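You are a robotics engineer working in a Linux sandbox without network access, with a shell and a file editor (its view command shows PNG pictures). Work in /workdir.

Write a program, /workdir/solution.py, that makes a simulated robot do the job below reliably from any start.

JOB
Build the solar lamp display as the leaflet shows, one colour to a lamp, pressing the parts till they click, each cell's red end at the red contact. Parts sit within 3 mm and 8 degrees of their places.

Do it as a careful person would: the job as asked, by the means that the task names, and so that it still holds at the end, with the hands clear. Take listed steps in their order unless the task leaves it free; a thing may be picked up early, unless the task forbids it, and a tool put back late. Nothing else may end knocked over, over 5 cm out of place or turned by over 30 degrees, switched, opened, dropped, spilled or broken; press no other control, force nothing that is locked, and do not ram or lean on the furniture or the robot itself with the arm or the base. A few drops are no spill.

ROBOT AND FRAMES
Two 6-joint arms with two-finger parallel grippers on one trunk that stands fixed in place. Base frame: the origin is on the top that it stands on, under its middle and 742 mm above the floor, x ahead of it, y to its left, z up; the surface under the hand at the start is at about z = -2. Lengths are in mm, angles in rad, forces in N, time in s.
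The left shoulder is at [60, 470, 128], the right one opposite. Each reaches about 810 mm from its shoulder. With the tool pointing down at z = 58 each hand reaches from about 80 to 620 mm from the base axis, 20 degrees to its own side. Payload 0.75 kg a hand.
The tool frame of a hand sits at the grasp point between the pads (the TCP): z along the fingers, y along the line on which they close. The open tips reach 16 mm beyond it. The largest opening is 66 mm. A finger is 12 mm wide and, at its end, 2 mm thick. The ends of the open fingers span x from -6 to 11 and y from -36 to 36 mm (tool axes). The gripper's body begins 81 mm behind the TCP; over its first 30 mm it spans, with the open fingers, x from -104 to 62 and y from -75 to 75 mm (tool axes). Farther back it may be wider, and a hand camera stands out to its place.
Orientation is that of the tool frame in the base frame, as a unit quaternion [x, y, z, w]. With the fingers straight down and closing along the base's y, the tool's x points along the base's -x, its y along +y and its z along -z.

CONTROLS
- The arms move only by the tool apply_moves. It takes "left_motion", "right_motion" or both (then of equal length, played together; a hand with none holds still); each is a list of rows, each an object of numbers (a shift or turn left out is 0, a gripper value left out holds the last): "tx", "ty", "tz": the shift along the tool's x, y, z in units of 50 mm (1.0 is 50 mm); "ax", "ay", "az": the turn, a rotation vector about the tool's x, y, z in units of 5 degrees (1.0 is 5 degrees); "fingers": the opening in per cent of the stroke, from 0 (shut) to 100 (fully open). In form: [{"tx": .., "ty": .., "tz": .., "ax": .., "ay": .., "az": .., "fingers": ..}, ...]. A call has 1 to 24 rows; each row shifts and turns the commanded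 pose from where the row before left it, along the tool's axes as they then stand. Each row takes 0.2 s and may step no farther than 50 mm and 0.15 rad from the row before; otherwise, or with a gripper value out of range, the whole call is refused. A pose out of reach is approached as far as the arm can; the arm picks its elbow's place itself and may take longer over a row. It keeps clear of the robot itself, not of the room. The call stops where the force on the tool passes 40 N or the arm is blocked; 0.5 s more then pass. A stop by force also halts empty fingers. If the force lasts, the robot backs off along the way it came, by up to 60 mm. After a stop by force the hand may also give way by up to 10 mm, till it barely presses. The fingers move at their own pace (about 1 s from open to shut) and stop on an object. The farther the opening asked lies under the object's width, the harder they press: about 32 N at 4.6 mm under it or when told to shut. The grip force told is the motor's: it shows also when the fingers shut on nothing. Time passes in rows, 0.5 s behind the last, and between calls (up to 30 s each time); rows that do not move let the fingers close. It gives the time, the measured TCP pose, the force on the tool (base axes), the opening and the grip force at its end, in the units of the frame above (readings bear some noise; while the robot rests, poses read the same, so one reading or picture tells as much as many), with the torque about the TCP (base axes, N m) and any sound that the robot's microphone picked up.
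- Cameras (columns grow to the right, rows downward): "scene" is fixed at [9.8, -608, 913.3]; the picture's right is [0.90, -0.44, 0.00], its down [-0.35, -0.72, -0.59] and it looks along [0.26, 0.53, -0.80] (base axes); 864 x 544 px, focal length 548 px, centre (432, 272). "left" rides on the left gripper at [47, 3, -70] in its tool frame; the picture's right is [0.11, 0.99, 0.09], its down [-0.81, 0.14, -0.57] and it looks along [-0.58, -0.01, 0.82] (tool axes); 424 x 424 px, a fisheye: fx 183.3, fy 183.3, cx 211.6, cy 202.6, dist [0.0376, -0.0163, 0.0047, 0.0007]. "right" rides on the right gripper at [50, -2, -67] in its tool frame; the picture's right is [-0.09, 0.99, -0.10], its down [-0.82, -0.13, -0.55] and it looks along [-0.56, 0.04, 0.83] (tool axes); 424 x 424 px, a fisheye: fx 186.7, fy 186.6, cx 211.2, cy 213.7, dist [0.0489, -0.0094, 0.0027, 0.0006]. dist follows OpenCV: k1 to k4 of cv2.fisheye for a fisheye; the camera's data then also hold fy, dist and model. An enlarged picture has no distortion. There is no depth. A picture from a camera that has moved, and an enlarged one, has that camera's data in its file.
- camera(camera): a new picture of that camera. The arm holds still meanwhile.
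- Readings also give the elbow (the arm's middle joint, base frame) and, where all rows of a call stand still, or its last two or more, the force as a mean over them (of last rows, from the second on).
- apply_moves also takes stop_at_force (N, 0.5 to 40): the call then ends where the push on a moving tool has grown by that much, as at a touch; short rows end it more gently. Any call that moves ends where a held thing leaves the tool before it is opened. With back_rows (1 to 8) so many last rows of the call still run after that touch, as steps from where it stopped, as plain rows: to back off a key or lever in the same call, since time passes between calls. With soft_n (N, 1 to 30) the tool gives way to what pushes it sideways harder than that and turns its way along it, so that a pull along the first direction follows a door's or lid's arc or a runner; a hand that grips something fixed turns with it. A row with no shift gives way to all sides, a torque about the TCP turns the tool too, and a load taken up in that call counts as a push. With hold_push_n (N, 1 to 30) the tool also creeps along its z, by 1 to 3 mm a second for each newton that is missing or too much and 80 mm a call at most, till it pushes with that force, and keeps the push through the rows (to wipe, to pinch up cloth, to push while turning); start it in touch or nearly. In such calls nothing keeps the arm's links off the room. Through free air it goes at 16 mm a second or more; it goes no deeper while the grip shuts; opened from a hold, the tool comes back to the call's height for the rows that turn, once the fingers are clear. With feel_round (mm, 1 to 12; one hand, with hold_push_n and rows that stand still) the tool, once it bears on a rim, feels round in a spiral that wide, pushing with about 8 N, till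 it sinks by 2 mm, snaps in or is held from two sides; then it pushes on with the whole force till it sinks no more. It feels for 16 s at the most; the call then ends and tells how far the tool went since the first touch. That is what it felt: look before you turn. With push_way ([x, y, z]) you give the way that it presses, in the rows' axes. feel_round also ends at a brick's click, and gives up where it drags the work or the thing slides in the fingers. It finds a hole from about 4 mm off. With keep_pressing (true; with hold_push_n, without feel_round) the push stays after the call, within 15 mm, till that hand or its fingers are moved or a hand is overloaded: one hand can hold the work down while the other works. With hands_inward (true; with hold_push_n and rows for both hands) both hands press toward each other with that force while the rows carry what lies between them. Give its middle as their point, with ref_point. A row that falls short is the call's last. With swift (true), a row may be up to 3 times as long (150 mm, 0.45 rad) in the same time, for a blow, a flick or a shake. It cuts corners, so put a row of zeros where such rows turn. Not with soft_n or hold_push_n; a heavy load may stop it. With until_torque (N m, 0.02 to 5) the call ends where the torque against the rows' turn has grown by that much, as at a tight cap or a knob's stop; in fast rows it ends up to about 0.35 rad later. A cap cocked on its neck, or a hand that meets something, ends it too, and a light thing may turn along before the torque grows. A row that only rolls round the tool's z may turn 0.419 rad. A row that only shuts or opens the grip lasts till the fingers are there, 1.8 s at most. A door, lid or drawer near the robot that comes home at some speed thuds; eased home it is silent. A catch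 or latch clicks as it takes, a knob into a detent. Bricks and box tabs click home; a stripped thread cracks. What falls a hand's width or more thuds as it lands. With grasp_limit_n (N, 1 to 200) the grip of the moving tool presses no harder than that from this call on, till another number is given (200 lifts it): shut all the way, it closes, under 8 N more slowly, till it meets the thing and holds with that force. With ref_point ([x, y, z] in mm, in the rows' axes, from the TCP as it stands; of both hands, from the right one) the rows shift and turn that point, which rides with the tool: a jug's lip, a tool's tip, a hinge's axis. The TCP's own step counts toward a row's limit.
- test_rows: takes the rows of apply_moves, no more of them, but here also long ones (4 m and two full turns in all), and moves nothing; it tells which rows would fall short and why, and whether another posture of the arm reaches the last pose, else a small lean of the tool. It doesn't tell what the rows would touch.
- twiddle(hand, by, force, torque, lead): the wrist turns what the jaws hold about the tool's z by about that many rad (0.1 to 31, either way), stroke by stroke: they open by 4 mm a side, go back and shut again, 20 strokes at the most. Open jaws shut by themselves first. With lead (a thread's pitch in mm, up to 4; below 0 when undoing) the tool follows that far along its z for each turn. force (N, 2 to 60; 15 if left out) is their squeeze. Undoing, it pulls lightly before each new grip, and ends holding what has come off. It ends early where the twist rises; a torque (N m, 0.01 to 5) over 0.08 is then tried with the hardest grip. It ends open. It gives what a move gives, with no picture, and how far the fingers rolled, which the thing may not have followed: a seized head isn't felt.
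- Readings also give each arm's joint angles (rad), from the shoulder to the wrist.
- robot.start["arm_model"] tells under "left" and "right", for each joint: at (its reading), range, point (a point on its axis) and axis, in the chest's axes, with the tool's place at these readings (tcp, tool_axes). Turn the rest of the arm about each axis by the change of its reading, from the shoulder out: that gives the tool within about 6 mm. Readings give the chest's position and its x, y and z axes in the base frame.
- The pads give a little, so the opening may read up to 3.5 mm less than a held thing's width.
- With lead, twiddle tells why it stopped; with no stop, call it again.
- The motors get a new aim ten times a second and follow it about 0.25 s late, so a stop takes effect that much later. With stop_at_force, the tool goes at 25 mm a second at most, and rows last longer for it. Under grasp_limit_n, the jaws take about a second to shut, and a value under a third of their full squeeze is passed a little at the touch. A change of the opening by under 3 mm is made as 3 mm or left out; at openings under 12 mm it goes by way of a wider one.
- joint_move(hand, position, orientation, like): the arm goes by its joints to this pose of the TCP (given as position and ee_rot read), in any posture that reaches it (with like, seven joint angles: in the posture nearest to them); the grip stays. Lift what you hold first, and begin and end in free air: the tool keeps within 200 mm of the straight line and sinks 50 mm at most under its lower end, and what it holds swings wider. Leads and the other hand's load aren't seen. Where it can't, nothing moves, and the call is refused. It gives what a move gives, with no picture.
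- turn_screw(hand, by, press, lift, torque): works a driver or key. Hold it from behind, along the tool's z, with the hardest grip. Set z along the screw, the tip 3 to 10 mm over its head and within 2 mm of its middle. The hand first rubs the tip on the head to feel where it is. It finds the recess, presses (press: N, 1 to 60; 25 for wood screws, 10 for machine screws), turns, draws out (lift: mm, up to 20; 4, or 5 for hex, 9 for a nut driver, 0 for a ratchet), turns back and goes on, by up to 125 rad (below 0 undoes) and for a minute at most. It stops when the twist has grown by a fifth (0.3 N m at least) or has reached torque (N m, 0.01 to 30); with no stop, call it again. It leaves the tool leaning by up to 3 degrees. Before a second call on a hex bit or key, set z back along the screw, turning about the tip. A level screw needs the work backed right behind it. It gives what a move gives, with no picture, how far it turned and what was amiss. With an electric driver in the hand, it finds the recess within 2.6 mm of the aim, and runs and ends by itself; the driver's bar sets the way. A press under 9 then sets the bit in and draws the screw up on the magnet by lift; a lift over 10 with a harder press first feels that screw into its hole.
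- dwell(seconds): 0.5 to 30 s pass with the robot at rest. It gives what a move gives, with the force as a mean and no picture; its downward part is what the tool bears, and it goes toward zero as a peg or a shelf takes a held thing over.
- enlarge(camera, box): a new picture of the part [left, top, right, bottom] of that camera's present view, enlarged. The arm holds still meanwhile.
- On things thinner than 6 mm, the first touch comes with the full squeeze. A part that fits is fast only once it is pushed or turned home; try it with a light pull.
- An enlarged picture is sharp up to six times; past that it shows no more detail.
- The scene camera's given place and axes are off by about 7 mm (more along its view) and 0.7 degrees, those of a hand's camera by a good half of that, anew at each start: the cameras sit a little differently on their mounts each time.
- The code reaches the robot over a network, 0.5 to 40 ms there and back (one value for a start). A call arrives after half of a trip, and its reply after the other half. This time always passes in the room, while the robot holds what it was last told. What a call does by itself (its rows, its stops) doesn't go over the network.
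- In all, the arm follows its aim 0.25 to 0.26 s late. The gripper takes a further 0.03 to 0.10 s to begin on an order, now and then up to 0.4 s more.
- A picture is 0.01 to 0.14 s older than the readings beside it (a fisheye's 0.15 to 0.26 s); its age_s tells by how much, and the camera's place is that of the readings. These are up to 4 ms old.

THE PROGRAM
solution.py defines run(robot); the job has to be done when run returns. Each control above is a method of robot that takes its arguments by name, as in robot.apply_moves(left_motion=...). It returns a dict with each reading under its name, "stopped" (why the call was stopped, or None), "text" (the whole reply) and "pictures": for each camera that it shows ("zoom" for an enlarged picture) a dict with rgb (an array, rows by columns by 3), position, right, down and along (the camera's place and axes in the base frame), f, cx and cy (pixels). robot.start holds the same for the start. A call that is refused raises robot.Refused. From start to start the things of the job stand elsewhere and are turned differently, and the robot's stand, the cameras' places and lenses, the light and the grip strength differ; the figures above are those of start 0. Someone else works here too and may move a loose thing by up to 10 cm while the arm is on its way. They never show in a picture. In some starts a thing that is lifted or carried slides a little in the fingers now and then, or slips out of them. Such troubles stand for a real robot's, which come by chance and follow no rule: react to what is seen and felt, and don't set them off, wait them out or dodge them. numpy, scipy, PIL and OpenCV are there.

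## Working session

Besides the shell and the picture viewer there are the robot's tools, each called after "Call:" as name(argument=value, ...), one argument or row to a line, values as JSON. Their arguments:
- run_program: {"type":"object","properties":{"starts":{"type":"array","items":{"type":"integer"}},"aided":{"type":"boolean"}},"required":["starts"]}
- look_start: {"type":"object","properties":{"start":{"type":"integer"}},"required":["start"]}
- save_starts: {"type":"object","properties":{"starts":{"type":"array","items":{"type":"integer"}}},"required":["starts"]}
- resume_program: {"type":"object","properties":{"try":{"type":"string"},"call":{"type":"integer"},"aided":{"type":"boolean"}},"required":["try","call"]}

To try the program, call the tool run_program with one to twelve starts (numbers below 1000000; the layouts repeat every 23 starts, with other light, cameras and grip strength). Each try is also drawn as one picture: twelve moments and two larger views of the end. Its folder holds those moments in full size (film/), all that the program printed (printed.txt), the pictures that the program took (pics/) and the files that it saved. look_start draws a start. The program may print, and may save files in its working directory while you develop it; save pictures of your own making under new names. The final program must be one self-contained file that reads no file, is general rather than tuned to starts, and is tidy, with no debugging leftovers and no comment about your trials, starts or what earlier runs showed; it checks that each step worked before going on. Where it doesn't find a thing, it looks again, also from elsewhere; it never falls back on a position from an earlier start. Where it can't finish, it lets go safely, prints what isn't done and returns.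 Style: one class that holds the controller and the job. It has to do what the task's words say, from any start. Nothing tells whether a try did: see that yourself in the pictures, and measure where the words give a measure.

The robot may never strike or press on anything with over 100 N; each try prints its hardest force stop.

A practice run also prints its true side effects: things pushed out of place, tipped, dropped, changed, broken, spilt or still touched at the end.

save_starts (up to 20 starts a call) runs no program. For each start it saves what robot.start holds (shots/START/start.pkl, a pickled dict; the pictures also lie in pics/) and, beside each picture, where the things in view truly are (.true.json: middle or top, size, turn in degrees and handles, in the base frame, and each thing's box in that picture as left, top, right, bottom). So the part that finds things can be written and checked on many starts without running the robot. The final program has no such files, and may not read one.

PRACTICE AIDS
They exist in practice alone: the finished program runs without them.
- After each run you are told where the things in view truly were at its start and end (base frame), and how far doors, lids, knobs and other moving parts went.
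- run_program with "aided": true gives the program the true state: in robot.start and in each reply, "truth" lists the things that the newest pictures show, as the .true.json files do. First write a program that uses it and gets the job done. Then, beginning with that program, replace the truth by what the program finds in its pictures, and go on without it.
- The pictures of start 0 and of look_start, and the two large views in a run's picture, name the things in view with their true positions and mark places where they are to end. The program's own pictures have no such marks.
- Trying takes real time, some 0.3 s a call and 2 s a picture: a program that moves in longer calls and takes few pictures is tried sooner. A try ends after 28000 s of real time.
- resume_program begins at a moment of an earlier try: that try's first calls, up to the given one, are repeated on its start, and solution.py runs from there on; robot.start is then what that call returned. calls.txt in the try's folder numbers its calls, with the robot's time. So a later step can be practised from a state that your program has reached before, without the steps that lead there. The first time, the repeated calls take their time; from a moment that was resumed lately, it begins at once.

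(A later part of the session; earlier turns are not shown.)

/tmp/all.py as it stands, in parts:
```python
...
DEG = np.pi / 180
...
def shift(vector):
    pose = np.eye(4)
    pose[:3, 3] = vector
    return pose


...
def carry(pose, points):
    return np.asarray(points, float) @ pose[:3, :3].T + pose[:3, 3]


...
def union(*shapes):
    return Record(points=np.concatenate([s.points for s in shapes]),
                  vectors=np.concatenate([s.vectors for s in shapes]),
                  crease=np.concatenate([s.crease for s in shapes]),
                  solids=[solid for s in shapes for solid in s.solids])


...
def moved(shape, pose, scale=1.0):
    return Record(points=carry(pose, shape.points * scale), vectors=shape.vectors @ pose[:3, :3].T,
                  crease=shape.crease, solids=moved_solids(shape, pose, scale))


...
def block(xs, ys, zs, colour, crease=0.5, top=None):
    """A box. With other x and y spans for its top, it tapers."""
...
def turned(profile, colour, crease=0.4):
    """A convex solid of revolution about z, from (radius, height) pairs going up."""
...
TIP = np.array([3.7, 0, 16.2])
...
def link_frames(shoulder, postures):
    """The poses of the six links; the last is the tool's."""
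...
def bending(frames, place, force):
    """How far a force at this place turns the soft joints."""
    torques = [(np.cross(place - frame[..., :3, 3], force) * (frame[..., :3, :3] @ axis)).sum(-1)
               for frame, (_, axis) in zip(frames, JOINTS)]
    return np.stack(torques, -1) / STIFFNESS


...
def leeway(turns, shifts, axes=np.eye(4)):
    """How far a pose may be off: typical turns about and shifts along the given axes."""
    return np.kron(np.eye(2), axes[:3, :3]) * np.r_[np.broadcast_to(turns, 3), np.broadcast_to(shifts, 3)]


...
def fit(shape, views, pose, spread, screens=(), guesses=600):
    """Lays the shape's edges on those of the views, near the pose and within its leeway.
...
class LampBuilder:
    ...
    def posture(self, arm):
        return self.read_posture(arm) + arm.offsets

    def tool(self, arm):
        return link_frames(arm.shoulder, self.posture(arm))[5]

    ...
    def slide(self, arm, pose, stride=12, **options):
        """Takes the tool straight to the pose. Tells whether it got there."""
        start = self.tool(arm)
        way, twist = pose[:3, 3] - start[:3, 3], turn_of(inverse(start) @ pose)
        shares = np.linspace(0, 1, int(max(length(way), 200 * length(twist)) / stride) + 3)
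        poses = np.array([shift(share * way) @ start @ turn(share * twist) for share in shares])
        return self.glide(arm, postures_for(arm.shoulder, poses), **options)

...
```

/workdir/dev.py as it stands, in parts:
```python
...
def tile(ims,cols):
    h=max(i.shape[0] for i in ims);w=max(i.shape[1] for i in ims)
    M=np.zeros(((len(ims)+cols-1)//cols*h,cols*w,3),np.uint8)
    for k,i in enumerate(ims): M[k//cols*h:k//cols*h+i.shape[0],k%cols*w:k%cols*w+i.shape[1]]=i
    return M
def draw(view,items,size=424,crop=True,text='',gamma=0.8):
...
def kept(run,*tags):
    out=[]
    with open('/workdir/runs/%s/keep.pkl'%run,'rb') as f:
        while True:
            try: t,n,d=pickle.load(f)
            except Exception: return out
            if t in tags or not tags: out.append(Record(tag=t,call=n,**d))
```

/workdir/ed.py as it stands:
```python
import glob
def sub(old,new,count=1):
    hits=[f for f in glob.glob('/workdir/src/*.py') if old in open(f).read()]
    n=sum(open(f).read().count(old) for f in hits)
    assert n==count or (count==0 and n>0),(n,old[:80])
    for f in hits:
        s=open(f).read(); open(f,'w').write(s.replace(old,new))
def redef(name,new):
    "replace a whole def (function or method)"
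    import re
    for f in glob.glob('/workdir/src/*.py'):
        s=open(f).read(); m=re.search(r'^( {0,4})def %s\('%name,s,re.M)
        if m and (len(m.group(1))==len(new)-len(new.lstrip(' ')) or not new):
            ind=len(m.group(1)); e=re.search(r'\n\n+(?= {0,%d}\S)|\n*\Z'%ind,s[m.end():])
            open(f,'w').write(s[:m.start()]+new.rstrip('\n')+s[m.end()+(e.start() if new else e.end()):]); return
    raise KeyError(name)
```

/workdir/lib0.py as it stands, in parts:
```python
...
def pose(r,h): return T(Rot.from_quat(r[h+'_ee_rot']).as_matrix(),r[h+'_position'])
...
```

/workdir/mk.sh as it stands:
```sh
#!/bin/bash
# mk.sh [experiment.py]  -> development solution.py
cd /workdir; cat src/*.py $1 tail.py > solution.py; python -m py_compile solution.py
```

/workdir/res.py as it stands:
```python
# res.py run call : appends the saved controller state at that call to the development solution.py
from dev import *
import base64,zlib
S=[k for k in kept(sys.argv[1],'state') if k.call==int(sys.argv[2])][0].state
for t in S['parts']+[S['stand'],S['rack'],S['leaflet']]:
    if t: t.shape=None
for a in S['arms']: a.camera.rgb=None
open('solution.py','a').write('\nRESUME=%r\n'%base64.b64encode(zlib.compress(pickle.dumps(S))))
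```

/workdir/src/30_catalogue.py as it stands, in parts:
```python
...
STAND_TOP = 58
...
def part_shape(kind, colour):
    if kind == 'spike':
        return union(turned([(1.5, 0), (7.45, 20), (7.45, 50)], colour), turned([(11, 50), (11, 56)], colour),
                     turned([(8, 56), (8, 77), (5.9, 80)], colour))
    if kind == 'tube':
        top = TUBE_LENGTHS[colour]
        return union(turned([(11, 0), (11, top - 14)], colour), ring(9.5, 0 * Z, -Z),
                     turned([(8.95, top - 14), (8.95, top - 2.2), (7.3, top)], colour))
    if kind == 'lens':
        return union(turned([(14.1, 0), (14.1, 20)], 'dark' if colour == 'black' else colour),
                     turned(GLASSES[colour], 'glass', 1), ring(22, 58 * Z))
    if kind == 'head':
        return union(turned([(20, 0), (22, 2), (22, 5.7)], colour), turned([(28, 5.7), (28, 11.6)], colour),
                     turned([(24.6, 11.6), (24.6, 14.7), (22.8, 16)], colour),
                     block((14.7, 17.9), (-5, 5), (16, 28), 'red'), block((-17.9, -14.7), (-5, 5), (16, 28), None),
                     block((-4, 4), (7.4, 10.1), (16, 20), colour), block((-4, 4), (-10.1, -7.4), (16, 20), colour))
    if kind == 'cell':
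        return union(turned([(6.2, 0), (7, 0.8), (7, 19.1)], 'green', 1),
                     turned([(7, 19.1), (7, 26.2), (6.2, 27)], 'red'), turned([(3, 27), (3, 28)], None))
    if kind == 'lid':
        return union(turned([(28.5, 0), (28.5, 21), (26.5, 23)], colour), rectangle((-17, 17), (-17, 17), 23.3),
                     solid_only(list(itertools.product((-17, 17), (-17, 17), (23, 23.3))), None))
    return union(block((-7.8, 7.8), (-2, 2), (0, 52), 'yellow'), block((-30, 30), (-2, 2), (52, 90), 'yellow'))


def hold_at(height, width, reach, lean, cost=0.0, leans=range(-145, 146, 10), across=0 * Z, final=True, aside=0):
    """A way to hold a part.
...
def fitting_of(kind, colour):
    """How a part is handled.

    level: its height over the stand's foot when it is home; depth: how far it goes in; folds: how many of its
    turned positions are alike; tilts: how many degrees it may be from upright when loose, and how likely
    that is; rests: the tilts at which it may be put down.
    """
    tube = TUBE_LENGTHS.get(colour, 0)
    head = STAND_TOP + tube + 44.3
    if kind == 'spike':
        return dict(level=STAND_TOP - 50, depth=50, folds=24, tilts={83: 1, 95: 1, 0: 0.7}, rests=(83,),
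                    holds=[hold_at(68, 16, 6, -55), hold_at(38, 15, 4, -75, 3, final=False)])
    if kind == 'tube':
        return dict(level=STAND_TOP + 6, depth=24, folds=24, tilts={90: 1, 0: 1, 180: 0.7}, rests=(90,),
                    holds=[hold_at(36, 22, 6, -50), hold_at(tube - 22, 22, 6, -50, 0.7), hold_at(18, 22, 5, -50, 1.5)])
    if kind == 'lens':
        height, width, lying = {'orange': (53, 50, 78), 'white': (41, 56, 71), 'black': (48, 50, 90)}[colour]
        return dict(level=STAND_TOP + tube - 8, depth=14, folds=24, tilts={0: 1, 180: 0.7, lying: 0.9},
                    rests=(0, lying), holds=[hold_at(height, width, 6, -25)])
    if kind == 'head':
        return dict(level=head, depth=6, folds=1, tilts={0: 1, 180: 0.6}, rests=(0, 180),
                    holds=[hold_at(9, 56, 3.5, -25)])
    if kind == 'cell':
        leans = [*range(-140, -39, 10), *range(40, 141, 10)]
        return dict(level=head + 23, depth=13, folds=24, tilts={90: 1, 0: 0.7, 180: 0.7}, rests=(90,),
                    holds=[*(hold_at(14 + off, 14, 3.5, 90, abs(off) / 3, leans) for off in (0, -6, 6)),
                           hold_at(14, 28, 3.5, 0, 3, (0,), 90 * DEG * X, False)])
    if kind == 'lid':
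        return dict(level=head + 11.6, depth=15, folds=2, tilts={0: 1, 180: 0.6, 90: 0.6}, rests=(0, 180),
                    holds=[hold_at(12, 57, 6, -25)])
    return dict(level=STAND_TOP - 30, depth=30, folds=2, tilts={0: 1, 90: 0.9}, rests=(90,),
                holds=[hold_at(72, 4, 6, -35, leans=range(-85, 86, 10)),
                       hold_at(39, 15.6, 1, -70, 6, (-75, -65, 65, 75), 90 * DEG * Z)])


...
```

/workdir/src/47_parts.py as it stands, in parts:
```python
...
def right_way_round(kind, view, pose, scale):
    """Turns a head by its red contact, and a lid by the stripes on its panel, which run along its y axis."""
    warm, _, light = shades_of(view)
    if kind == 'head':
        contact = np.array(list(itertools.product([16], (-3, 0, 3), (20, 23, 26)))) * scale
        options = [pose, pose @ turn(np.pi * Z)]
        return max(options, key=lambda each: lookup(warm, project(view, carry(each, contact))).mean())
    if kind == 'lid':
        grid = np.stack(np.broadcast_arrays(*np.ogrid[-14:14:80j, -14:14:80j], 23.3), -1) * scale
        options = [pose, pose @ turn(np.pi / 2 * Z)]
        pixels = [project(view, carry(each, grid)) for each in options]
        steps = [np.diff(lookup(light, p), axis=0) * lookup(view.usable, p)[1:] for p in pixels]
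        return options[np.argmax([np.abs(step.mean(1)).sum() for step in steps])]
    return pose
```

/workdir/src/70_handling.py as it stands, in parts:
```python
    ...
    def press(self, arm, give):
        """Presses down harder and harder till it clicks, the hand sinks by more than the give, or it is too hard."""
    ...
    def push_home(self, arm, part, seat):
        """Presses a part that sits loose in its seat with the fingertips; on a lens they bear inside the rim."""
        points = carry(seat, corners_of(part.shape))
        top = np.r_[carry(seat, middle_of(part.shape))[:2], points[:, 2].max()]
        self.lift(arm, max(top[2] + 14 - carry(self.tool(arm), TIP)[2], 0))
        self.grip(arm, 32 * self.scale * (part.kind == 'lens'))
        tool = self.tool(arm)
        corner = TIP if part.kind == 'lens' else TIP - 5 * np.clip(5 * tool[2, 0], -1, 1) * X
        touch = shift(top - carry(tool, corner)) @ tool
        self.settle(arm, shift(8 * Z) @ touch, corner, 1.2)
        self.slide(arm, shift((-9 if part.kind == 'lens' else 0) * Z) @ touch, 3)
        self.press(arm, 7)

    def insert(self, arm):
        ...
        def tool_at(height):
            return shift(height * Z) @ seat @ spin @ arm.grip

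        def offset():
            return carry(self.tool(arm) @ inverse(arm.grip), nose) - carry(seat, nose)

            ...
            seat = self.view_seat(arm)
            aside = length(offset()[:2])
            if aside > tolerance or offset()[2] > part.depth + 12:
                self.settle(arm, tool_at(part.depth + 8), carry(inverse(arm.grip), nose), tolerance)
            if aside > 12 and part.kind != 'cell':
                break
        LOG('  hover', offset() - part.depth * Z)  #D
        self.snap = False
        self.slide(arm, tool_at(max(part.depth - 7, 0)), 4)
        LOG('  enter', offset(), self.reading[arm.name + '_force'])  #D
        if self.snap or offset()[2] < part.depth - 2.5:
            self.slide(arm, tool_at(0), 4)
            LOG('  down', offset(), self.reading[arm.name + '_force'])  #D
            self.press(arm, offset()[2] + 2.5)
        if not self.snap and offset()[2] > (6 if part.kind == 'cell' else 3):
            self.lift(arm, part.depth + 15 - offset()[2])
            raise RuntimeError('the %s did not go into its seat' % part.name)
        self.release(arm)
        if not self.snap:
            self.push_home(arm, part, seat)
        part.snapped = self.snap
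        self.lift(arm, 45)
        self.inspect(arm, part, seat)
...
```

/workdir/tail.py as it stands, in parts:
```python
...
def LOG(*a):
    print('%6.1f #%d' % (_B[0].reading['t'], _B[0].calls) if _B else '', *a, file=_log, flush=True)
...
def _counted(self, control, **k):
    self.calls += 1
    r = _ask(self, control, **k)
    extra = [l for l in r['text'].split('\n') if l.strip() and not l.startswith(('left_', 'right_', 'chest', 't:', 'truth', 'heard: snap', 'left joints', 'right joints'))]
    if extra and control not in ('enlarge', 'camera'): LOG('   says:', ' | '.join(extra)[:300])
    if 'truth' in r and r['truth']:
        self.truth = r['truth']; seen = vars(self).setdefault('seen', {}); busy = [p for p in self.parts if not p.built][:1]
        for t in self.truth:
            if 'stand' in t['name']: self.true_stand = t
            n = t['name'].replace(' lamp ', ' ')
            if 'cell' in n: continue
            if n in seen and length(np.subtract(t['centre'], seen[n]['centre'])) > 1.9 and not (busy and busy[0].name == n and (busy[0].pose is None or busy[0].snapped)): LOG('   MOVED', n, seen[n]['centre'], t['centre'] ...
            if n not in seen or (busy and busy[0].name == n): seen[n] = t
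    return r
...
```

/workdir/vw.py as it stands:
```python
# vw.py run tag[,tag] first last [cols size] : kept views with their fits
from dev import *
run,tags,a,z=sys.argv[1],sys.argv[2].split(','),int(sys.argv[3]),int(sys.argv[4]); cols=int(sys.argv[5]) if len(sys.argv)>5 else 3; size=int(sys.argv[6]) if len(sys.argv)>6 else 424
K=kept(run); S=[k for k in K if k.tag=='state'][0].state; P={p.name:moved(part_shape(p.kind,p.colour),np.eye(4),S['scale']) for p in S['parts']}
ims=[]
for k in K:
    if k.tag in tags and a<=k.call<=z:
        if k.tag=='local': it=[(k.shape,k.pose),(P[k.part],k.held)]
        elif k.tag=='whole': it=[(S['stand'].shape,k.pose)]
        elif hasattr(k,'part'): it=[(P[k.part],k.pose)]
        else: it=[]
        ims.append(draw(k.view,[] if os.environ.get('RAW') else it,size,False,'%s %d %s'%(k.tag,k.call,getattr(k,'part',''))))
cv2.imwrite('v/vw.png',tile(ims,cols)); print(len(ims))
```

```bash
cd /workdir && export OPENBLAS_NUM_THREADS=1 && cat > tune.py <<'E'
from dev import *
def tune(make,p,items,free,steps=(0.6,0.3)):
    def ev(p,upd=False):
        sh=make(p); r=[]
        for it in items:
            f=fit(moved(sh,np.eye(4),it.s),[it.view],it.pose,leeway(1*DEG,1),(),4); r.append(f.score)
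            if upd: it.pose=f.pose
        return np.mean(r)
    best=ev(p,True); print(best)
    for st in steps:
        for k in free:
            for d in (st,-st):
                go=False
                while True:
                    q={**p,k:round(p[k]+d,2)}; e=ev(q)
                    if e>best+0.0008: p,best,go=q,e,True
                    else: break
                if go: break
        best=ev(p,True); print(best,p,flush=True)
    return p
def gather(runs,kind,tags=('pick','held','after'),most=12):
    out=[]
    for r in runs:
        K=kept(r); s=[k for k in K if k.tag=='state'][0].state['scale']
        out+=[Record(view=k.view,pose=k.pose,s=s) for k in K if k.tag in tags and kind in k.part]
    return [out[i] for i in np.unique(np.linspace(0,len(out)-1,most).astype(int))]
E
cat > /tmp/t1.py <<'E'
from tune import *
I=gather(['018_start0','018_start4'],'head',('pick','after'),12)
for it in I: it.pose=it.pose@shift(-1.3*Z)
def make(p):
    p=Record(**p); c='x'
    return union(turned([(20,0),(22,2),(22,7)],c),turned([(28,7),(28,p.f)],c),turned([(p.r,p.f),(p.r,p.h1),(p.r2,p.h2)],c),
      block((p.a,p.b),(-p.w,p.w),(p.h2,p.t),'red'),block((-p.b,-p.a),(-p.w,p.w),(p.h2,p.t),None),block((-p.u,p.u),(p.c,p.d),(p.h2,p.e),c),block((-p.u,p.u),(-p.d,-p.c),(p.h2,p.e),c))
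p=dict(f=12.9,r=24.6,h1=16,r2=22.8,h2=17.3,a=14.7,b=17.9,w=5,t=29.3,u=4,c=7.4,d=10.1,e=21.3)
p=tune(make,p,I,list(p))
cv2.imwrite('v/a.png',tile([draw(it.view,[(moved(make(p),np.eye(4),it.s),it.pose)],600) for it in I[::4]],3))
E
time python /tmp/t1.py
```

```text
0.5919822361966263
0.6266937221237069 {'f': 12.9, 'r': 24.6, 'h1': 16, 'r2': 22.8, 'h2': 17.3, 'a': 14.7, 'b': 18.5, 'w': 5, 't': 28.7, 'u': 4, 'c': 7.4, 'd': 10.1, 'e': 21.3}
0.6597615842763132 {'f': 13.2, 'r': 24.6, 'h1': 16, 'r2': 22.8, 'h2': 17.0, 'a': 15.0, 'b': 18.8, 'w': 5, 't': 29.0, 'u': 3.7, 'c': 7.4, 'd': 10.1, 'e': 21.3}
real	0m11.343s
user	0m10.334s
sys	0m0.924s
```

View /workdir/v/a.png

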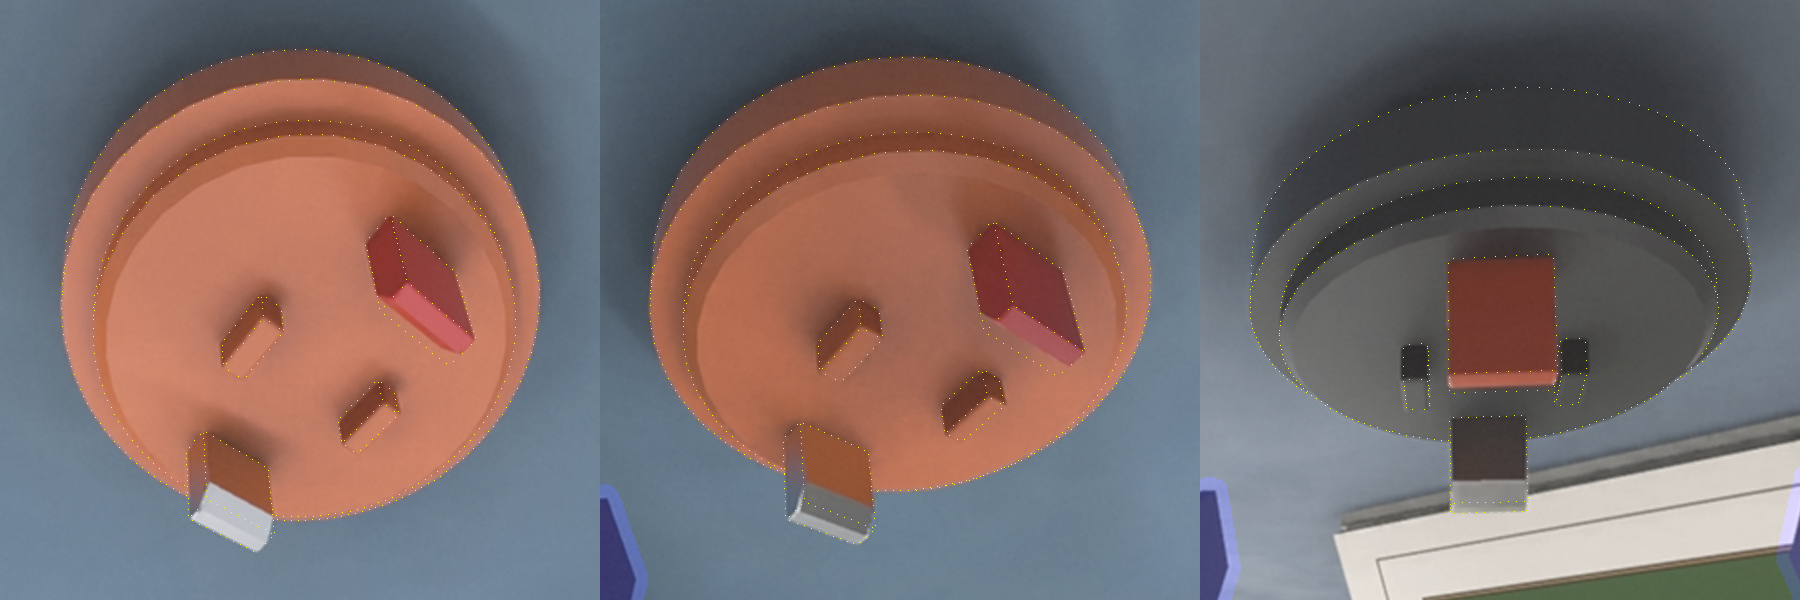

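```bash
cd /workdir && cat > /tmp/p2.py <<'E'
from ed import *
s=open('src/30_catalogue.py').read()
a=s.index("        return union(turned([(20, 0), (22, 2)"); z=s.index("    if kind == 'cell':\n        return union")
s=s[:a]+'''        return union(turned([(20, 0), (21.6, 2), (21.6, 7)], colour), turned([(28, 7), (28, 13.1)], colour),
                     turned([(24.6, 13.1), (24.6, 16), (22.8, 17)], colour),
                     block((15, 18.8), (-5, 5), (17, 29), 'red'), block((-18.8, -15), (-5, 5), (17, 29), None),
                     *(block((-3.8, 3.8), ys, (17, 21.3), colour) for ys in ((7.4, 10.1), (-10.1, -7.4))))
'''+s[z:]
open('src/30_catalogue.py','w').write(s)
sub("head = STAND_TOP + tube + 44.3","head = STAND_TOP + tube + 43")
sub("level=head, depth=6,","level=head, depth=7,")
sub("hold_at(9, 56, 3.5, -25)","hold_at(10, 56, 3.5, -25)")
sub("level=head + 23, depth=13","level=head + 24, depth=13")
sub("level=head + 11.6","level=head + 13")
sub("itertools.product([16], (-3, 0, 3), (20, 23, 26))","itertools.product([17], (-3, 0, 3), (21, 24, 27))")
redef('press','''    def press(self, arm, goal, most, slack):
        """Takes the tool down to the goal, pressing harder and harder where it sticks, up to a force.

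        It ends at a click, or with the tool no more than the slack above the goal. Tells whether it ended so.
        """
        for force in range(0, most + 1, 6):
            bend = bending(link_frames(arm.shoulder, self.posture(arm)), carry(self.tool(arm), TIP), -force * Z)
            free = self.slide(arm, goal, 4, bend=bend)
            height = (carry(self.tool(arm), TIP) - carry(goal, TIP))[2]
            LOG('  press', force, self.snap, self.reading[arm.name + '_force'], carry(self.tool(arm), TIP) - carry(goal, TIP))  #D
            if self.snap or height < slack:
                return True
            if not free or self.reading[arm.name + '_force'][2] > 30:
                break
        return False
''')
sub('''        self.slide(arm, shift((-9 if part.kind == 'lens' else 0) * Z) @ touch, 3)
        self.press(arm, 7)''','''        self.press(arm, shift((-9 if part.kind == 'lens' else 0) * Z) @ touch, 48, -7)''')
s=open('src/70_handling.py').read()
a=s.index("        self.slide(arm, tool_at(max(part.depth - 7, 0)), 4)"); z=s.index("        if not self.snap and offset()[2] > (6")
s=s[:a]+'''        if part.kind == 'head' or self.press(arm, tool_at(part.depth - 7), 12, 3.5):
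            if not self.snap:
                self.press(arm, tool_at(0), 48, -2.5)
'''+s[z:]
open('src/70_handling.py','w').write(s)
sub('''        if part.kind == 'head' or self.press(arm, tool_at(part.depth - 7), 12, 3.5):
            if not self.snap:
                self.press(arm, tool_at(0), 48, -2.5)
''','''        entered = part.kind == 'head' or self.press(arm, tool_at(part.depth - 7), 12, 3.5)
        if entered and not self.snap:
            self.press(arm, tool_at(0), 48, -2.5)
''')
E
python /tmp/p2.py && ./mk.sh && python res.py 018_start4 640
```

```text
(no output)
```

Call:
resume_program(
  try="018_start4",
  call=640,
  aided=true,
)

```text
start 4: the program ran to its end; ended at 2111 s after 987 calls; force stops 1, the hardest at 40 N; side effects: none; picture: runs/021_start4/film.png
truly, at the start (base frame, mm): lamp display stand middle [319.0, 8.0, 25.0], turned -88.0 degrees; price sign middle [368.0, 246.0, 49.0], turned 0.0 degrees; black lamp spike middle [473.0, 198.0, 5.0], turned -93.0 degrees; black lamp tube middle [408.0, 302.0, 54.0], turned 145.0 degrees; black lamp lens middle [132.0, -219.0, 25.0], turned -145.0 degrees; black lamp head middle [517.0, -165.0, 10.0], turned 158.0 degrees; rechargeable cell middle [114.0, 322.0, 3.0], turned 17.0 degrees; black lamp lid middle [288.0, -466.0, 7.0], turned 10.0 degrees; white lamp spike middle [474.0, 298.0, 5.0], turned 65.0 degrees; white lamp tube middle [404.0, 492.0, 7.0], turned -50.0 degrees; white lamp lens middle [322.0, -283.0, 25.0], turned -31.0 degrees; white lamp head middle [135.0, -319.0, 10.0], turned 132.0 degrees; rechargeable cell middle [67.0, 248.0, 3.0], turned -115.0 degrees; white lamp lid middle [420.0, -529.0, 7.0], turned -94.0 degrees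; orange lamp spike middle [282.0, 482.0, 5.0], turned 8.0 degrees; orange lamp tube middle [455.0, 99.0, 7.0], turned -131.0 degrees
truly, at the end (base frame, mm): lamp display stand middle [319.0, 8.0, 25.0], turned -88.0 degrees; price sign middle [142.0, -119.0, 41.0], turned -60.0 degrees; black lamp tube middle [314.0, 134.0, 111.0], turned 118.0 degrees; black lamp lens middle [314.0, 134.0, 177.0], turned -44.0 degrees; black lamp head middle [314.0, 134.0, 213.0], turned -89.0 degrees; rechargeable cell middle [318.0, 43.0, 206.0], turned -88.0 degrees; black lamp lid middle [314.0, 134.0, 224.0], turned -88.0 degrees; white lamp tube middle [318.0, 43.0, 102.0], turned -180.0 degrees; white lamp lens middle [318.0, 43.0, 158.0], turned 102.0 degrees; white lamp head middle [318.0, 43.0, 195.0], turned -88.0 degrees; rechargeable cell middle [322.0, -47.0, 187.0], turned -88.0 degrees; white lamp lid middle [318.0, 43.0, 206.0], turned -87.0 degrees; orange lamp tube middle [322.0, -47.0, 93.0], turned -179.0 degrees; orange lamp lens middle [322.0, -47.0, 140.0], turned 121.0 degrees; orange lamp head middle [322.0, -47.0, 177.0], turned -87.0 degrees; rechargeable cell middle [314.0, 134.0, 223.0], turned -87.0 degrees
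Trying again: the orange cell cannot get there in this grip.
Trying again: the orange cell cannot get there in this grip.
Trying again: the orange cell cannot get there in this grip.
Trying again: the orange cell cannot get there in this grip.
Trying again: the white lid lies a little differently.
Trying again: the white lid lies a little differently.
Stopping: the price sign could not be seated.
Not done: price sign.
```

```bash
cd /workdir && cut -c1-150 runs/021*/log.txt | grep -v -E "rivals|  (see|seat|held|gap) " | head -130
```

```text
 866.9 #640 black head cost 1.1 right lean -45 open 66 
 886.5 #653   down [0.5 1.1 1.7]
 912.0 #673   hover [0.5 0.1 6.2]
 914.2 #674   press 0 False [7.5, 14.0, 4.4] [-0.3  0.7  7. ]
 915.3 #675   press 6 False [0.8, 1.3, 12.8] [0.8 0.9 4.7]
 916.6 #676   press 12 False [-4.3, -6.6, 12.3] [ 0.2 -0.8  3.3]
 917.5 #677   press 18 True [-4.7, -9.3, 13.7] [ 0.  -0.5 -0.3]
 922.4 #682   after 0.69 0.51 [-0.2 -0.1 -0.2] [-0.1 -0.2 -0.2]
 922.4 #682   TRUE black head [-0.1 -0.6 -0.3] 0 0
 922.4 #682 STATE black head
 922.4 #682 orange cell cost 0.1 left lean -90 open 30 
 946.4 #694   down [0.4 0.7 0.5]
 949.7 #696 TROUBLE the orange cell cannot get there in this grip
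 951.7 #697 TROUBLE the orange cell cannot get there in this grip
 953.7 #698 TROUBLE the orange cell cannot get there in this grip
 955.8 #699 TROUBLE the orange cell cannot get there in this grip
 975.0 #710 orange cell cost 0.2 right lean -80 open 30 
1002.8 #724   down [-0.  -0.4  0.7]
1022.0 #739   hover [ 0.1 -0.2  8.7]
1023.6 #740   press 0 False [7.5, 10.2, 3.9] [ 0.6 -0.2  0.5]
1024.7 #741   press 0 False [3.3, 4.8, 9.3] [1.  1.1 3.7]
1025.7 #742   press 6 False [1.4, 2.0, 11.7] [0.6 0.8 3.2]
1026.6 #743   press 12 False [-3.8, -6.3, 12.3] [0.7 0.6 2.7]
1027.5 #744   press 18 False [3.3, 5.2, 24.0] [0.7 0.5 2.6]
1028.5 #745   press 24 False [-0.8, -2.7, 22.5] [0.5 0.2 2.3]
1029.4 #746   press 30 False [-5.7, -7.0, 28.3] [ 0.8 -0.7  2.5]
1030.5 #747    says: stops so far: 1, the hardest at 40 N | stopped in row 2 (right hand): the force on the tool passed its limit at 40 N (the reading
1030.5 #747 STOPPED right stopped in row 2 (right hand): the force on the tool passed its limit at 40 N (the readings are from after the stop); the co
1030.5 #747   press 36 False [0.0, 1.2, 2.2] [ 1.2 -0.1  2.9]
1031.3 #748    says: stops so far: 1, the hardest at 40 N
1032.2 #749    says: stops so far: 1, the hardest at 40 N
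1033.5 #750    says: stops so far: 1, the hardest at 40 N
1034.7 #751    says: stops so far: 1, the hardest at 40 N
1036.2 #752    says: stops so far: 1, the hardest at 40 N
1037.8 #753    says: stops so far: 1, the hardest at 40 N
1038.9 #754    says: stops so far: 1, the hardest at 40 N
1038.9 #754   press 0 False [7.1, 10.1, 4.6] [0.2 0.2 3.4]
1039.8 #755    says: stops so far: 1, the hardest at 40 N
1039.8 #755   press 6 True [-0.3, -2.2, 8.1] [ 0.1 -0.3  0.7]
1041.8 #756    says: stops so far: 1, the hardest at 40 N
1042.8 #757    says: stops so far: 1, the hardest at 40 N
1042.8 #758   after 0.69 0.44 [ 0.1 -0.2  0.3] [ 0.9 -0.1 -0.8]
1042.8 #758   TRUE orange cell [-0.4  1.1  0.4] 0 3
1042.8 #758 STATE orange cell
1042.8 #758 white cell cost 1.1 left lean -90 open 30 
1045.5 #759    says: stops so far: 1, the hardest at 40 N
1050.8 #760    says: stops so far: 1, the hardest at 40 N
1051.6 #761    says: stops so far: 1, the hardest at 40 N
1055.9 #762    says: stops so far: 1, the hardest at 40 N
1057.0 #763    says: stops so far: 1, the hardest at 40 N
1058.4 #765    says: stops so far: 1, the hardest at 40 N
1060.0 #766    says: stops so far: 1, the hardest at 40 N
1061.5 #767    says: stops so far: 1, the hardest at 40 N
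1063.0 #768    says: stops so far: 1, the hardest at 40 N
1064.0 #769    says: stops so far: 1, the hardest at 40 N
1065.5 #771    says: stops so far: 1, the hardest at 40 N
1065.5 #771   down [1.1 0.5 1. ]
1066.5 #772    says: stops so far: 1, the hardest at 40 N
1068.6 #773    says: stops so far: 1, the hardest at 40 N
1074.1 #774    says: stops so far: 1, the hardest at 40 N
1075.0 #775    says: stops so far: 1, the hardest at 40 N
1076.0 #776    says: stops so far: 1, the hardest at 40 N
1077.6 #780    says: stops so far: 1, the hardest at 40 N
1079.1 #781    says: stops so far: 1, the hardest at 40 N
1080.1 #782    says: stops so far: 1, the hardest at 40 N
1080.1 #785   hover [-0.9 -0.2  9.5]
1082.5 #786    says: stops so far: 1, the hardest at 40 N
1082.5 #786   press 0 False [8.8, -15.3, 5.9] [-0.6 -0.4 -0.1]
1083.6 #787    says: stops so far: 1, the hardest at 40 N
1083.6 #787   press 0 False [5.0, -9.1, 4.0] [-0.2 -0.1  5.5]
1084.7 #788    says: stops so far: 1, the hardest at 40 N
1084.7 #788   press 6 False [1.0, -2.0, 12.2] [-0.  -0.4  2.7]
1085.7 #789    says: stops so far: 1, the hardest at 40 N
1085.7 #789   press 12 True [1.4, -3.5, 16.6] [-0.4  0.   0.6]
1086.6 #790    says: stops so far: 1, the hardest at 40 N
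1088.0 #791    says: stops so far: 1, the hardest at 40 N
1089.7 #792    says: stops so far: 1, the hardest at 40 N
1090.7 #793    says: stops so far: 1, the hardest at 40 N
1090.7 #794   after 0.67 0.61 [ 0.3 -0.1  0.2] [-0.1 -0.  -0.1]
1090.7 #794   TRUE white cell [0.3 0.2 1.3] 0 0
1090.7 #794 STATE white cell
1090.7 #794 black cell cost 5.0 left lean -70 open 30 
1093.3 #795    says: stops so far: 1, the hardest at 40 N
1099.3 #796    says: stops so far: 1, the hardest at 40 N
1103.8 #797    says: stops so far: 1, the hardest at 40 N
1104.8 #798    says: stops so far: 1, the hardest at 40 N
1106.3 #800    says: stops so far: 1, the hardest at 40 N
1108.0 #801    says: stops so far: 1, the hardest at 40 N
1109.0 #802    says: stops so far: 1, the hardest at 40 N
1110.5 #804    says: stops so far: 1, the hardest at 40 N
1110.5 #804   down [ 0.4 -1.7  1.8]
1111.5 #805    says: stops so far: 1, the hardest at 40 N
1112.5 #806    says: stops so far: 1, the hardest at 40 N
1113.6 #807    says: stops so far: 1, the hardest at 40 N
1115.7 #808    says: stops so far: 1, the hardest at 40 N
1122.1 #809    says: stops so far: 1, the hardest at 40 N
1126.8 #810    says: stops so far: 1, the hardest at 40 N
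1127.8 #811    says: stops so far: 1, the hardest at 40 N
1130.0 #815    says: stops so far: 1, the hardest at 40 N
1131.5 #816    says: stops so far: 1, the hardest at 40 N
1132.5 #817    says: stops so far: 1, the hardest at 40 N
1132.5 #820   hover [-0.4  0.7  8.1]
1134.6 #821    says: stops so far: 1, the hardest at 40 N
1134.6 #821   press 0 False [5.7, -11.5, 5.2] [-0.4  0.3  0.5]
1135.8 #822    says: stops so far: 1, the hardest at 40 N
1135.8 #822   press 0 False [3.6, -9.2, 9.7] [0.4 0.4 3.9]
1136.9 #823    says: stops so far: 1, the hardest at 40 N
1136.9 #823   press 6 False [-0.5, -0.5, 11.2] [-0.5  0.4  2.8]
1137.9 #824    says: stops so far: 1, the hardest at 40 N
1137.9 #824   press 12 False [-2.5, 5.0, 10.5] [-0.7  0.4  2.7]
1138.8 #825    says: stops so far: 1, the hardest at 40 N
1138.8 #825   press 18 False [2.0, -5.7, 22.9] [-0.3 -0.5  2. ]
1139.7 #826    says: stops so far: 1, the hardest at 40 N
1139.7 #826   press 24 False [1.7, -2.7, 27.7] [ 0.4 -0.6  1.9]
1140.7 #827    says: stops so far: 1, the hardest at 40 N
1140.7 #827   press 30 False [0.0, 4.8, 26.7] [-0.4 -0.1  1.6]
1141.6 #828    says: stops so far: 1, the hardest at 40 N
1141.6 #828   press 36 False [-0.2, 3.9, 33.6] [-0.4 -0.2  1.5]
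1142.4 #829    says: stops so far: 1, the hardest at 40 N
1144.1 #830    says: stops so far: 1, the hardest at 40 N
1144.1 #830    MOVED black lens [314.0, 134.0, 177.0] [312.0, 135.0, 176.0] 1
1144.1 #830    MOVED black head [314.0, 134.0, 213.0] [311.0, 135.0, 213.0] 1
1145.5 #831    says: stops so far: 1, the hardest at 40 N
1145.5 #831    MOVED black lens [312.0, 135.0, 176.0] [314.0, 134.0, 177.0] 0
1145.5 #831    MOVED black head [311.0, 135.0, 213.0] [314.0, 134.0, 213.0] 0
1146.6 #832    says: stops so far: 1, the hardest at 40 N
1147.5 #833    says: stops so far: 1, the hardest at 40 N
1149.1 #834    says: stops so far: 1, the hardest at 40 N
1150.4 #835    says: stops so far: 1, the hardest at 40 N
1150.4 #835   press 0 False [5.5, -10.4, 5.5] [-0.1  1.   3. ]
```

```bash
cd /workdir && sed -i "s/'heard: snap', /'heard: snap', 'stops so far', /" tail.py && cat > lg.sh <<'E'
#!/bin/bash
# lg.sh RUN FROMCALL TOCALL [exclude regex]
awk -v a=$2 -v z=$3 '{n=substr($2,2)+0} n>=a && n<=z' /workdir/runs/$1/log.txt | grep -v -E "says: stops so far: [0-9]+, the hardest at [0-9]+ N$|${4:-rivals}" | cut -c1-${W:-140}
E
chmod +x lg.sh; ./lg.sh 021_start4 747 747 | cut -c1-300; grep -m1 STOPPED runs/021_start4/log.txt; ./lg.sh 021_start4 683 700; ./lg.sh 021_start4 835 1075 "  (seat|held|gap) |STATE" | head -90
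```

```text
1030.5 #747    says: stops so far: 1, the hardest at 40 N | stopped in row 2 (right hand): the force on the tool passed its limit at 40 N (t
1030.5 #747 STOPPED right stopped in row 2 (right hand): the force on the tool passed its limit at 40 N (the readings are from after the sto
1030.5 #747   press 36 False [0.0, 1.2, 2.2] [ 1.2 -0.1  2.9]
1030.5 #747 STOPPED right stopped in row 2 (right hand): the force on the tool passed its limit at 40 N (the readings are from after the stop); the commanded pose is now the measured one
 940.9 #689   see 0.69 0.62 [ 66.6 248.9   1. ] [ 2.3 -0.5  1.6] [-0.3  0.1  0.3]
 944.9 #693   see 0.66 0.57 [ 66.5 248.9   0.7] [-0.1  0.1 -0.4] [-0.1  0.   0.2]
 946.4 #694   down [0.4 0.7 0.5]
 947.5 #695   gap 12.6 14.1 31.3 [0.4 0.9 0.1]
 949.7 #696 TROUBLE the orange cell cannot get there in this grip
 951.7 #697 TROUBLE the orange cell cannot get there in this grip
 953.7 #698 TROUBLE the orange cell cannot get there in this grip
 955.8 #699 TROUBLE the orange cell cannot get there in this grip
1150.4 #835   press 0 False [5.5, -10.4, 5.5] [-0.1  1.   3. ]
1151.4 #836   press 6 True [-2.7, 4.2, 3.6] [-0.7 -0.7  0.3]
1154.3 #839   after 0.73 0.49 [-0.2 -0.2  0.8] [1.1 0.2 0.8]
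1154.3 #839   TRUE black cell [-0.1 -0.6  0.1] 1 8
1154.3 #839 orange lid cost 0.0 right lean -25 open 66 
1169.4 #845   see 0.88 0.86 [474.1 -12.    4.2] [1.5 1.1 0.1] [-0.1 -0.2  0.1]
1179.6 #853   see 0.87 0.85 [474.2 -12.    4.1] [ 0.2 -0.1 -0. ] [ 0.  -0.1 -0.1]
1181.3 #854   down [-0.4 -1.2 -0.3]
1198.4 #870   hover [ 0.5 -0.3  7.9]
1200.6 #871   press 0 False [1.9, 2.0, 2.9] [ 1.2 -1.1  2.2]
1201.9 #872   press 0 False [-0.6, -2.6, 4.4] [-0.3 -0.   1.5]
1202.9 #873   press 6 False [-0.9, 0.0, 7.3] [-0.4  0.   1.5]
1203.8 #874   press 12 False [-4.0, -5.5, 12.4] [0.1 0.5 1.3]
1204.8 #875   press 18 False [3.7, 6.5, 17.9] [-0.2 -0.6  1.1]
1205.7 #876   press 24 True [-1.6, -1.5, 22.3] [-0.2 -0.5  0.1]
1210.5 #881   after 0.84 0.83 [-0.2  0.2  0.4] [-0.2  0.   0.1]
1210.5 #881 white lid cost 0.1 right lean -25 open 66 
1220.7 #886   see 0.9 0.9 [ 418.9 -529.     6.1] [-0.8  2.2 -0.8] [-0.2  0.1  0.1]
1226.3 #891   see 0.9 0.9 [ 418.8 -528.9    5.9] [-0.   0.2 -0.2] [ 0.1 -0.  90. ]
1228.6 #892 TROUBLE the white lid lies a little differently
1228.6 #892 white lid cost 0.1 right lean -25 open 66 
1240.8 #897   see 0.9 0.9 [ 418.6 -529.5    6. ] [-0.3 -0.5  0.1] [ 0.3  0.1 90. ]
1241.9 #898 TROUBLE the white lid lies a little differently
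1241.9 #898 white lid cost 0.1 right lean -25 open 66 
1247.7 #902   see 0.91 0.91 [ 418.3 -529.6    6.2] [-0.3 -0.1  0.2] [ 0.2 -0.  -0. ]
1253.1 #907   see 0.92 0.91 [ 418.4 -529.5    5.9] [ 0.1  0.1 -0.3] [-0.   0.1 -0. ]
1254.8 #908   down [0.6 0.4 0.4]
1275.2 #925   hover [0.2 0.1 6.5]
1277.4 #926   press 0 False [6.5, 14.2, 4.9] [-1.1  1.1 -0.8]
1278.6 #927   press 0 False [7.2, 13.7, 4.6] [-0.4  0.6  1.3]
1279.5 #928   press 6 False [4.6, 8.7, 6.7] [-0.5 -0.   1.1]
1280.4 #929   press 12 False [2.7, 7.0, 13.9] [-0.6 -0.7  1.2]
1281.4 #930   press 18 True [-4.0, -8.2, 13.9] [ 0.2  0.2 -0.1]
1286.0 #935   after 0.86 0.86 [ 0.1 -0.   0.2] [ 0.1 -0.   0.2]
1286.0 #935   TRUE white lid [0.3 0.2 0.6] 1 0
1286.0 #935 black lid cost 1.6 right lean -45 open 66 
1295.5 #940   see 0.76 0.7 [ 286.3 -466.5    6.5] [ 0.1 -0.7 -1.4] [ 0.   0.5 -0.3]
1305.7 #948   see 0.78 0.72 [ 286.5 -466.4    6.3] [ 0.2  0.  -0.3] [-0.1 -0.  -0.2]
1307.4 #949   down [ 0.   0.3 -0.7]
1326.9 #964   hover [ 0.4 -0.8  9. ]
1329.3 #965   press 0 False [5.4, 17.8, 4.1] [-0.9  0.5 -0.5]
1330.5 #966   press 0 False [5.5, 17.7, 5.4] [-0.7 -0.3  1.8]
1331.4 #967   press 6 False [-3.4, -12.0, 3.0] [-0.2 -0.3  1.3]
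1332.3 #968   press 12 False [1.8, 6.4, 17.3] [ 0.3 -0.3  1.2]
1333.3 #969   press 18 False [2.6, 8.1, 21.0] [-0.  -0.9  1. ]
1334.2 #970   press 24 True [1.4, 0.5, 23.5] [-0.1 -1.3  0.1]
1339.0 #975   after 0.7 0.69 [ 0.2 -0.   0.3] [ 0.  -0.1 -0.2]
1339.0 #975   TRUE black lid [-0.1 -0.6  0.5] 0 0
1339.0 #975 price sign cost 5.0 left lean 55 open 20 RELAY [367.8 242.7  -1.2]
1360.2 #982   see 0.71 0.57 [368.3 246.5  44.5] [-0.2  2.7  0.5] [ 1.   0.6 -0.4]
1367.1 #988   see 0.76 0.6 [367.9 245.9  44.9] [-0.2 -1.2  0.1] [-0.8  0.1  0.1]
1369.0 #989   down [-0.6 -1.  -0.8]
1385.5 #995   pass 0.2 0.0 [119.5 138.4   6.7] -120 -35
1397.1 #1000   see 0.8 0.57 [120.6 137.9  48. ] [ 1.  -0.5 -3.9] [ 0.2 -1.3  0.3]
1403.0 #1005   see 0.76 0.48 [120.7 138.3  48.1] [-0.1  0.2  0.4] [ 0.   0.1 -0.2]
1404.9 #1006   down [1.3 1.1 3.8]
1449.2 #1037   hover [ 0.2 -0.1  8. ]
1450.7 #1038   press 0 False [1.8, 0.1, 3.3] [-0.3  0.2  0.7]
1452.6 #1039   press 0 False [0.8, 2.1, 4.0] [-0.4  0.5  2.6]
1453.6 #1040   press 6 False [-3.3, -0.7, 6.7] [-0.6  0.5  1.2]
1454.5 #1041   press 12 False [0.3, 2.8, 12.1] [-0.6  0.5  1.2]
1455.5 #1042   press 18 False [0.1, 3.3, 17.2] [-0.6  0.5  1.2]
1456.4 #1043   press 24 False [0.0, 3.7, 20.2] [-0.6  0.5  1.1]
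1457.3 #1044   press 30 False [-0.5, 4.5, 25.0] [-0.7  0.4  1.1]
1458.3 #1045   press 36 False [0.2, 5.4, 33.1] [-0.5  0.3  0.6]
1465.7 #1051   press 0 False [-1.3, 0.9, 4.6] [0.  0.8 2.1]
1466.7 #1052   press 6 False [3.7, 2.8, 10.6] [0.7 0.9 1.5]
1467.6 #1053   press 12 False [1.5, 3.2, 16.6] [-0.7  0.1  1.6]
1468.5 #1054   press 18 False [-0.6, 0.3, 20.1] [-0.2 -0.7  1.2]
1469.5 #1055   press 24 False [0.3, 2.1, 27.8] [-0.9 -1.   1.2]
1470.4 #1056   press 30 False [-1.8, -0.2, 31.0] [-1.5 -1.1  1. ]
1473.6 #1059   after 0.77 0.67 [-0.5  0.4  0.2] [-0.6 -1.4  0.4]
1473.6 #1059 price sign cost 0.0 right lean -35 open 20 
1477.2 #1063   see 0.76 0.61 [ 322.7 -127.6   65.6] [-0.4 -0.2  0.1] [-0.   0.1  0.1]
1484.2 #1069   see 0.78 0.59 [ 323.1 -128.1   65.5] [ 0.5 -0.6  0.1] [-0.  -0.2  0. ]
1486.1 #1070   down [-0.3 -0.8 -0.5]
```

View /workdir/runs/021_start4/film.png

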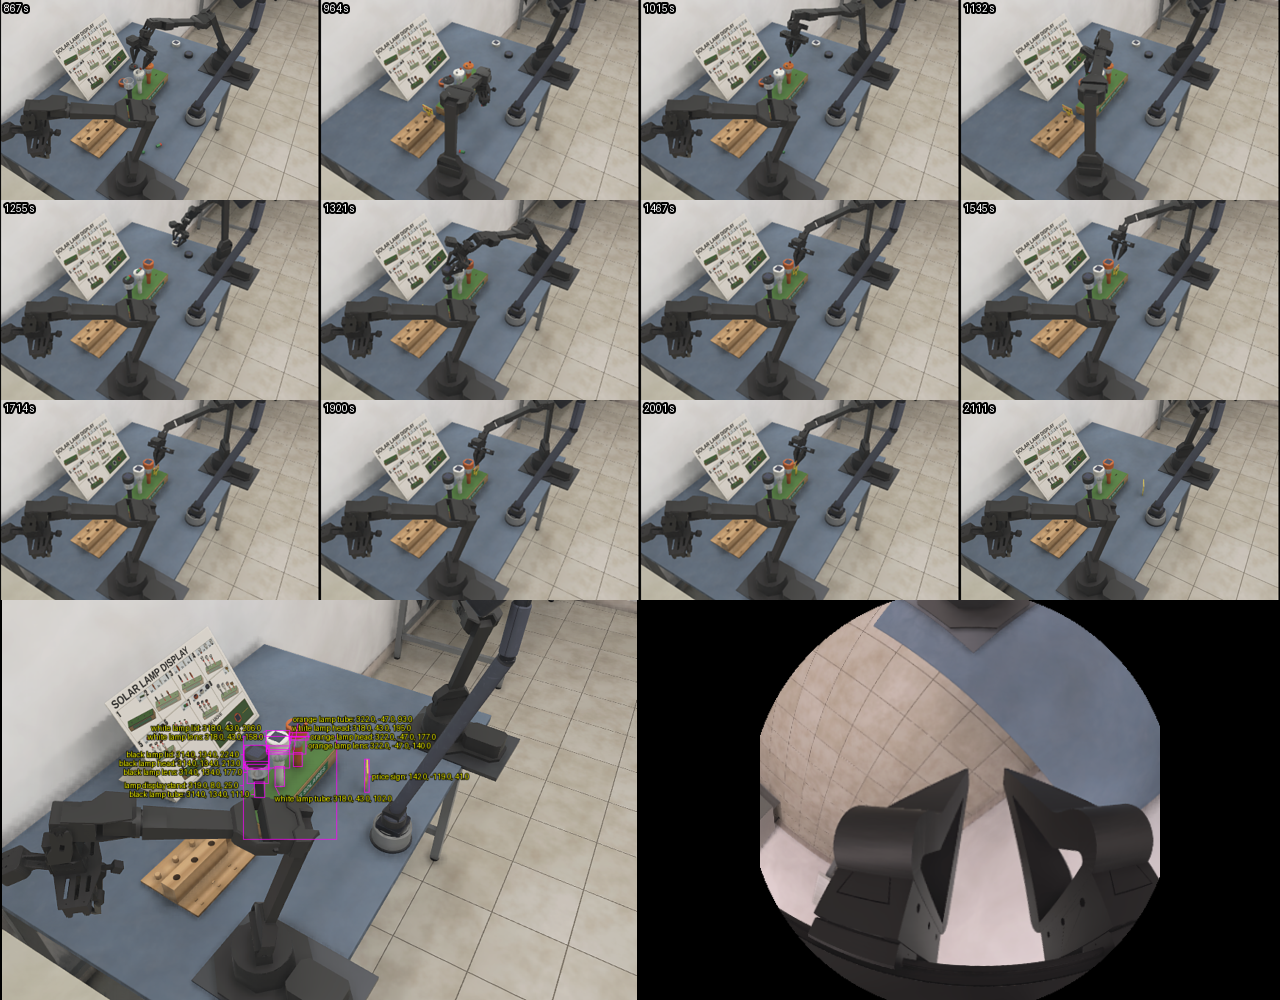

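```bash
cd /workdir && export OPENBLAS_NUM_THREADS=1 && RAW=1 python vw.py 021_start4 pick 845 948 5 380
```

```text
9
```

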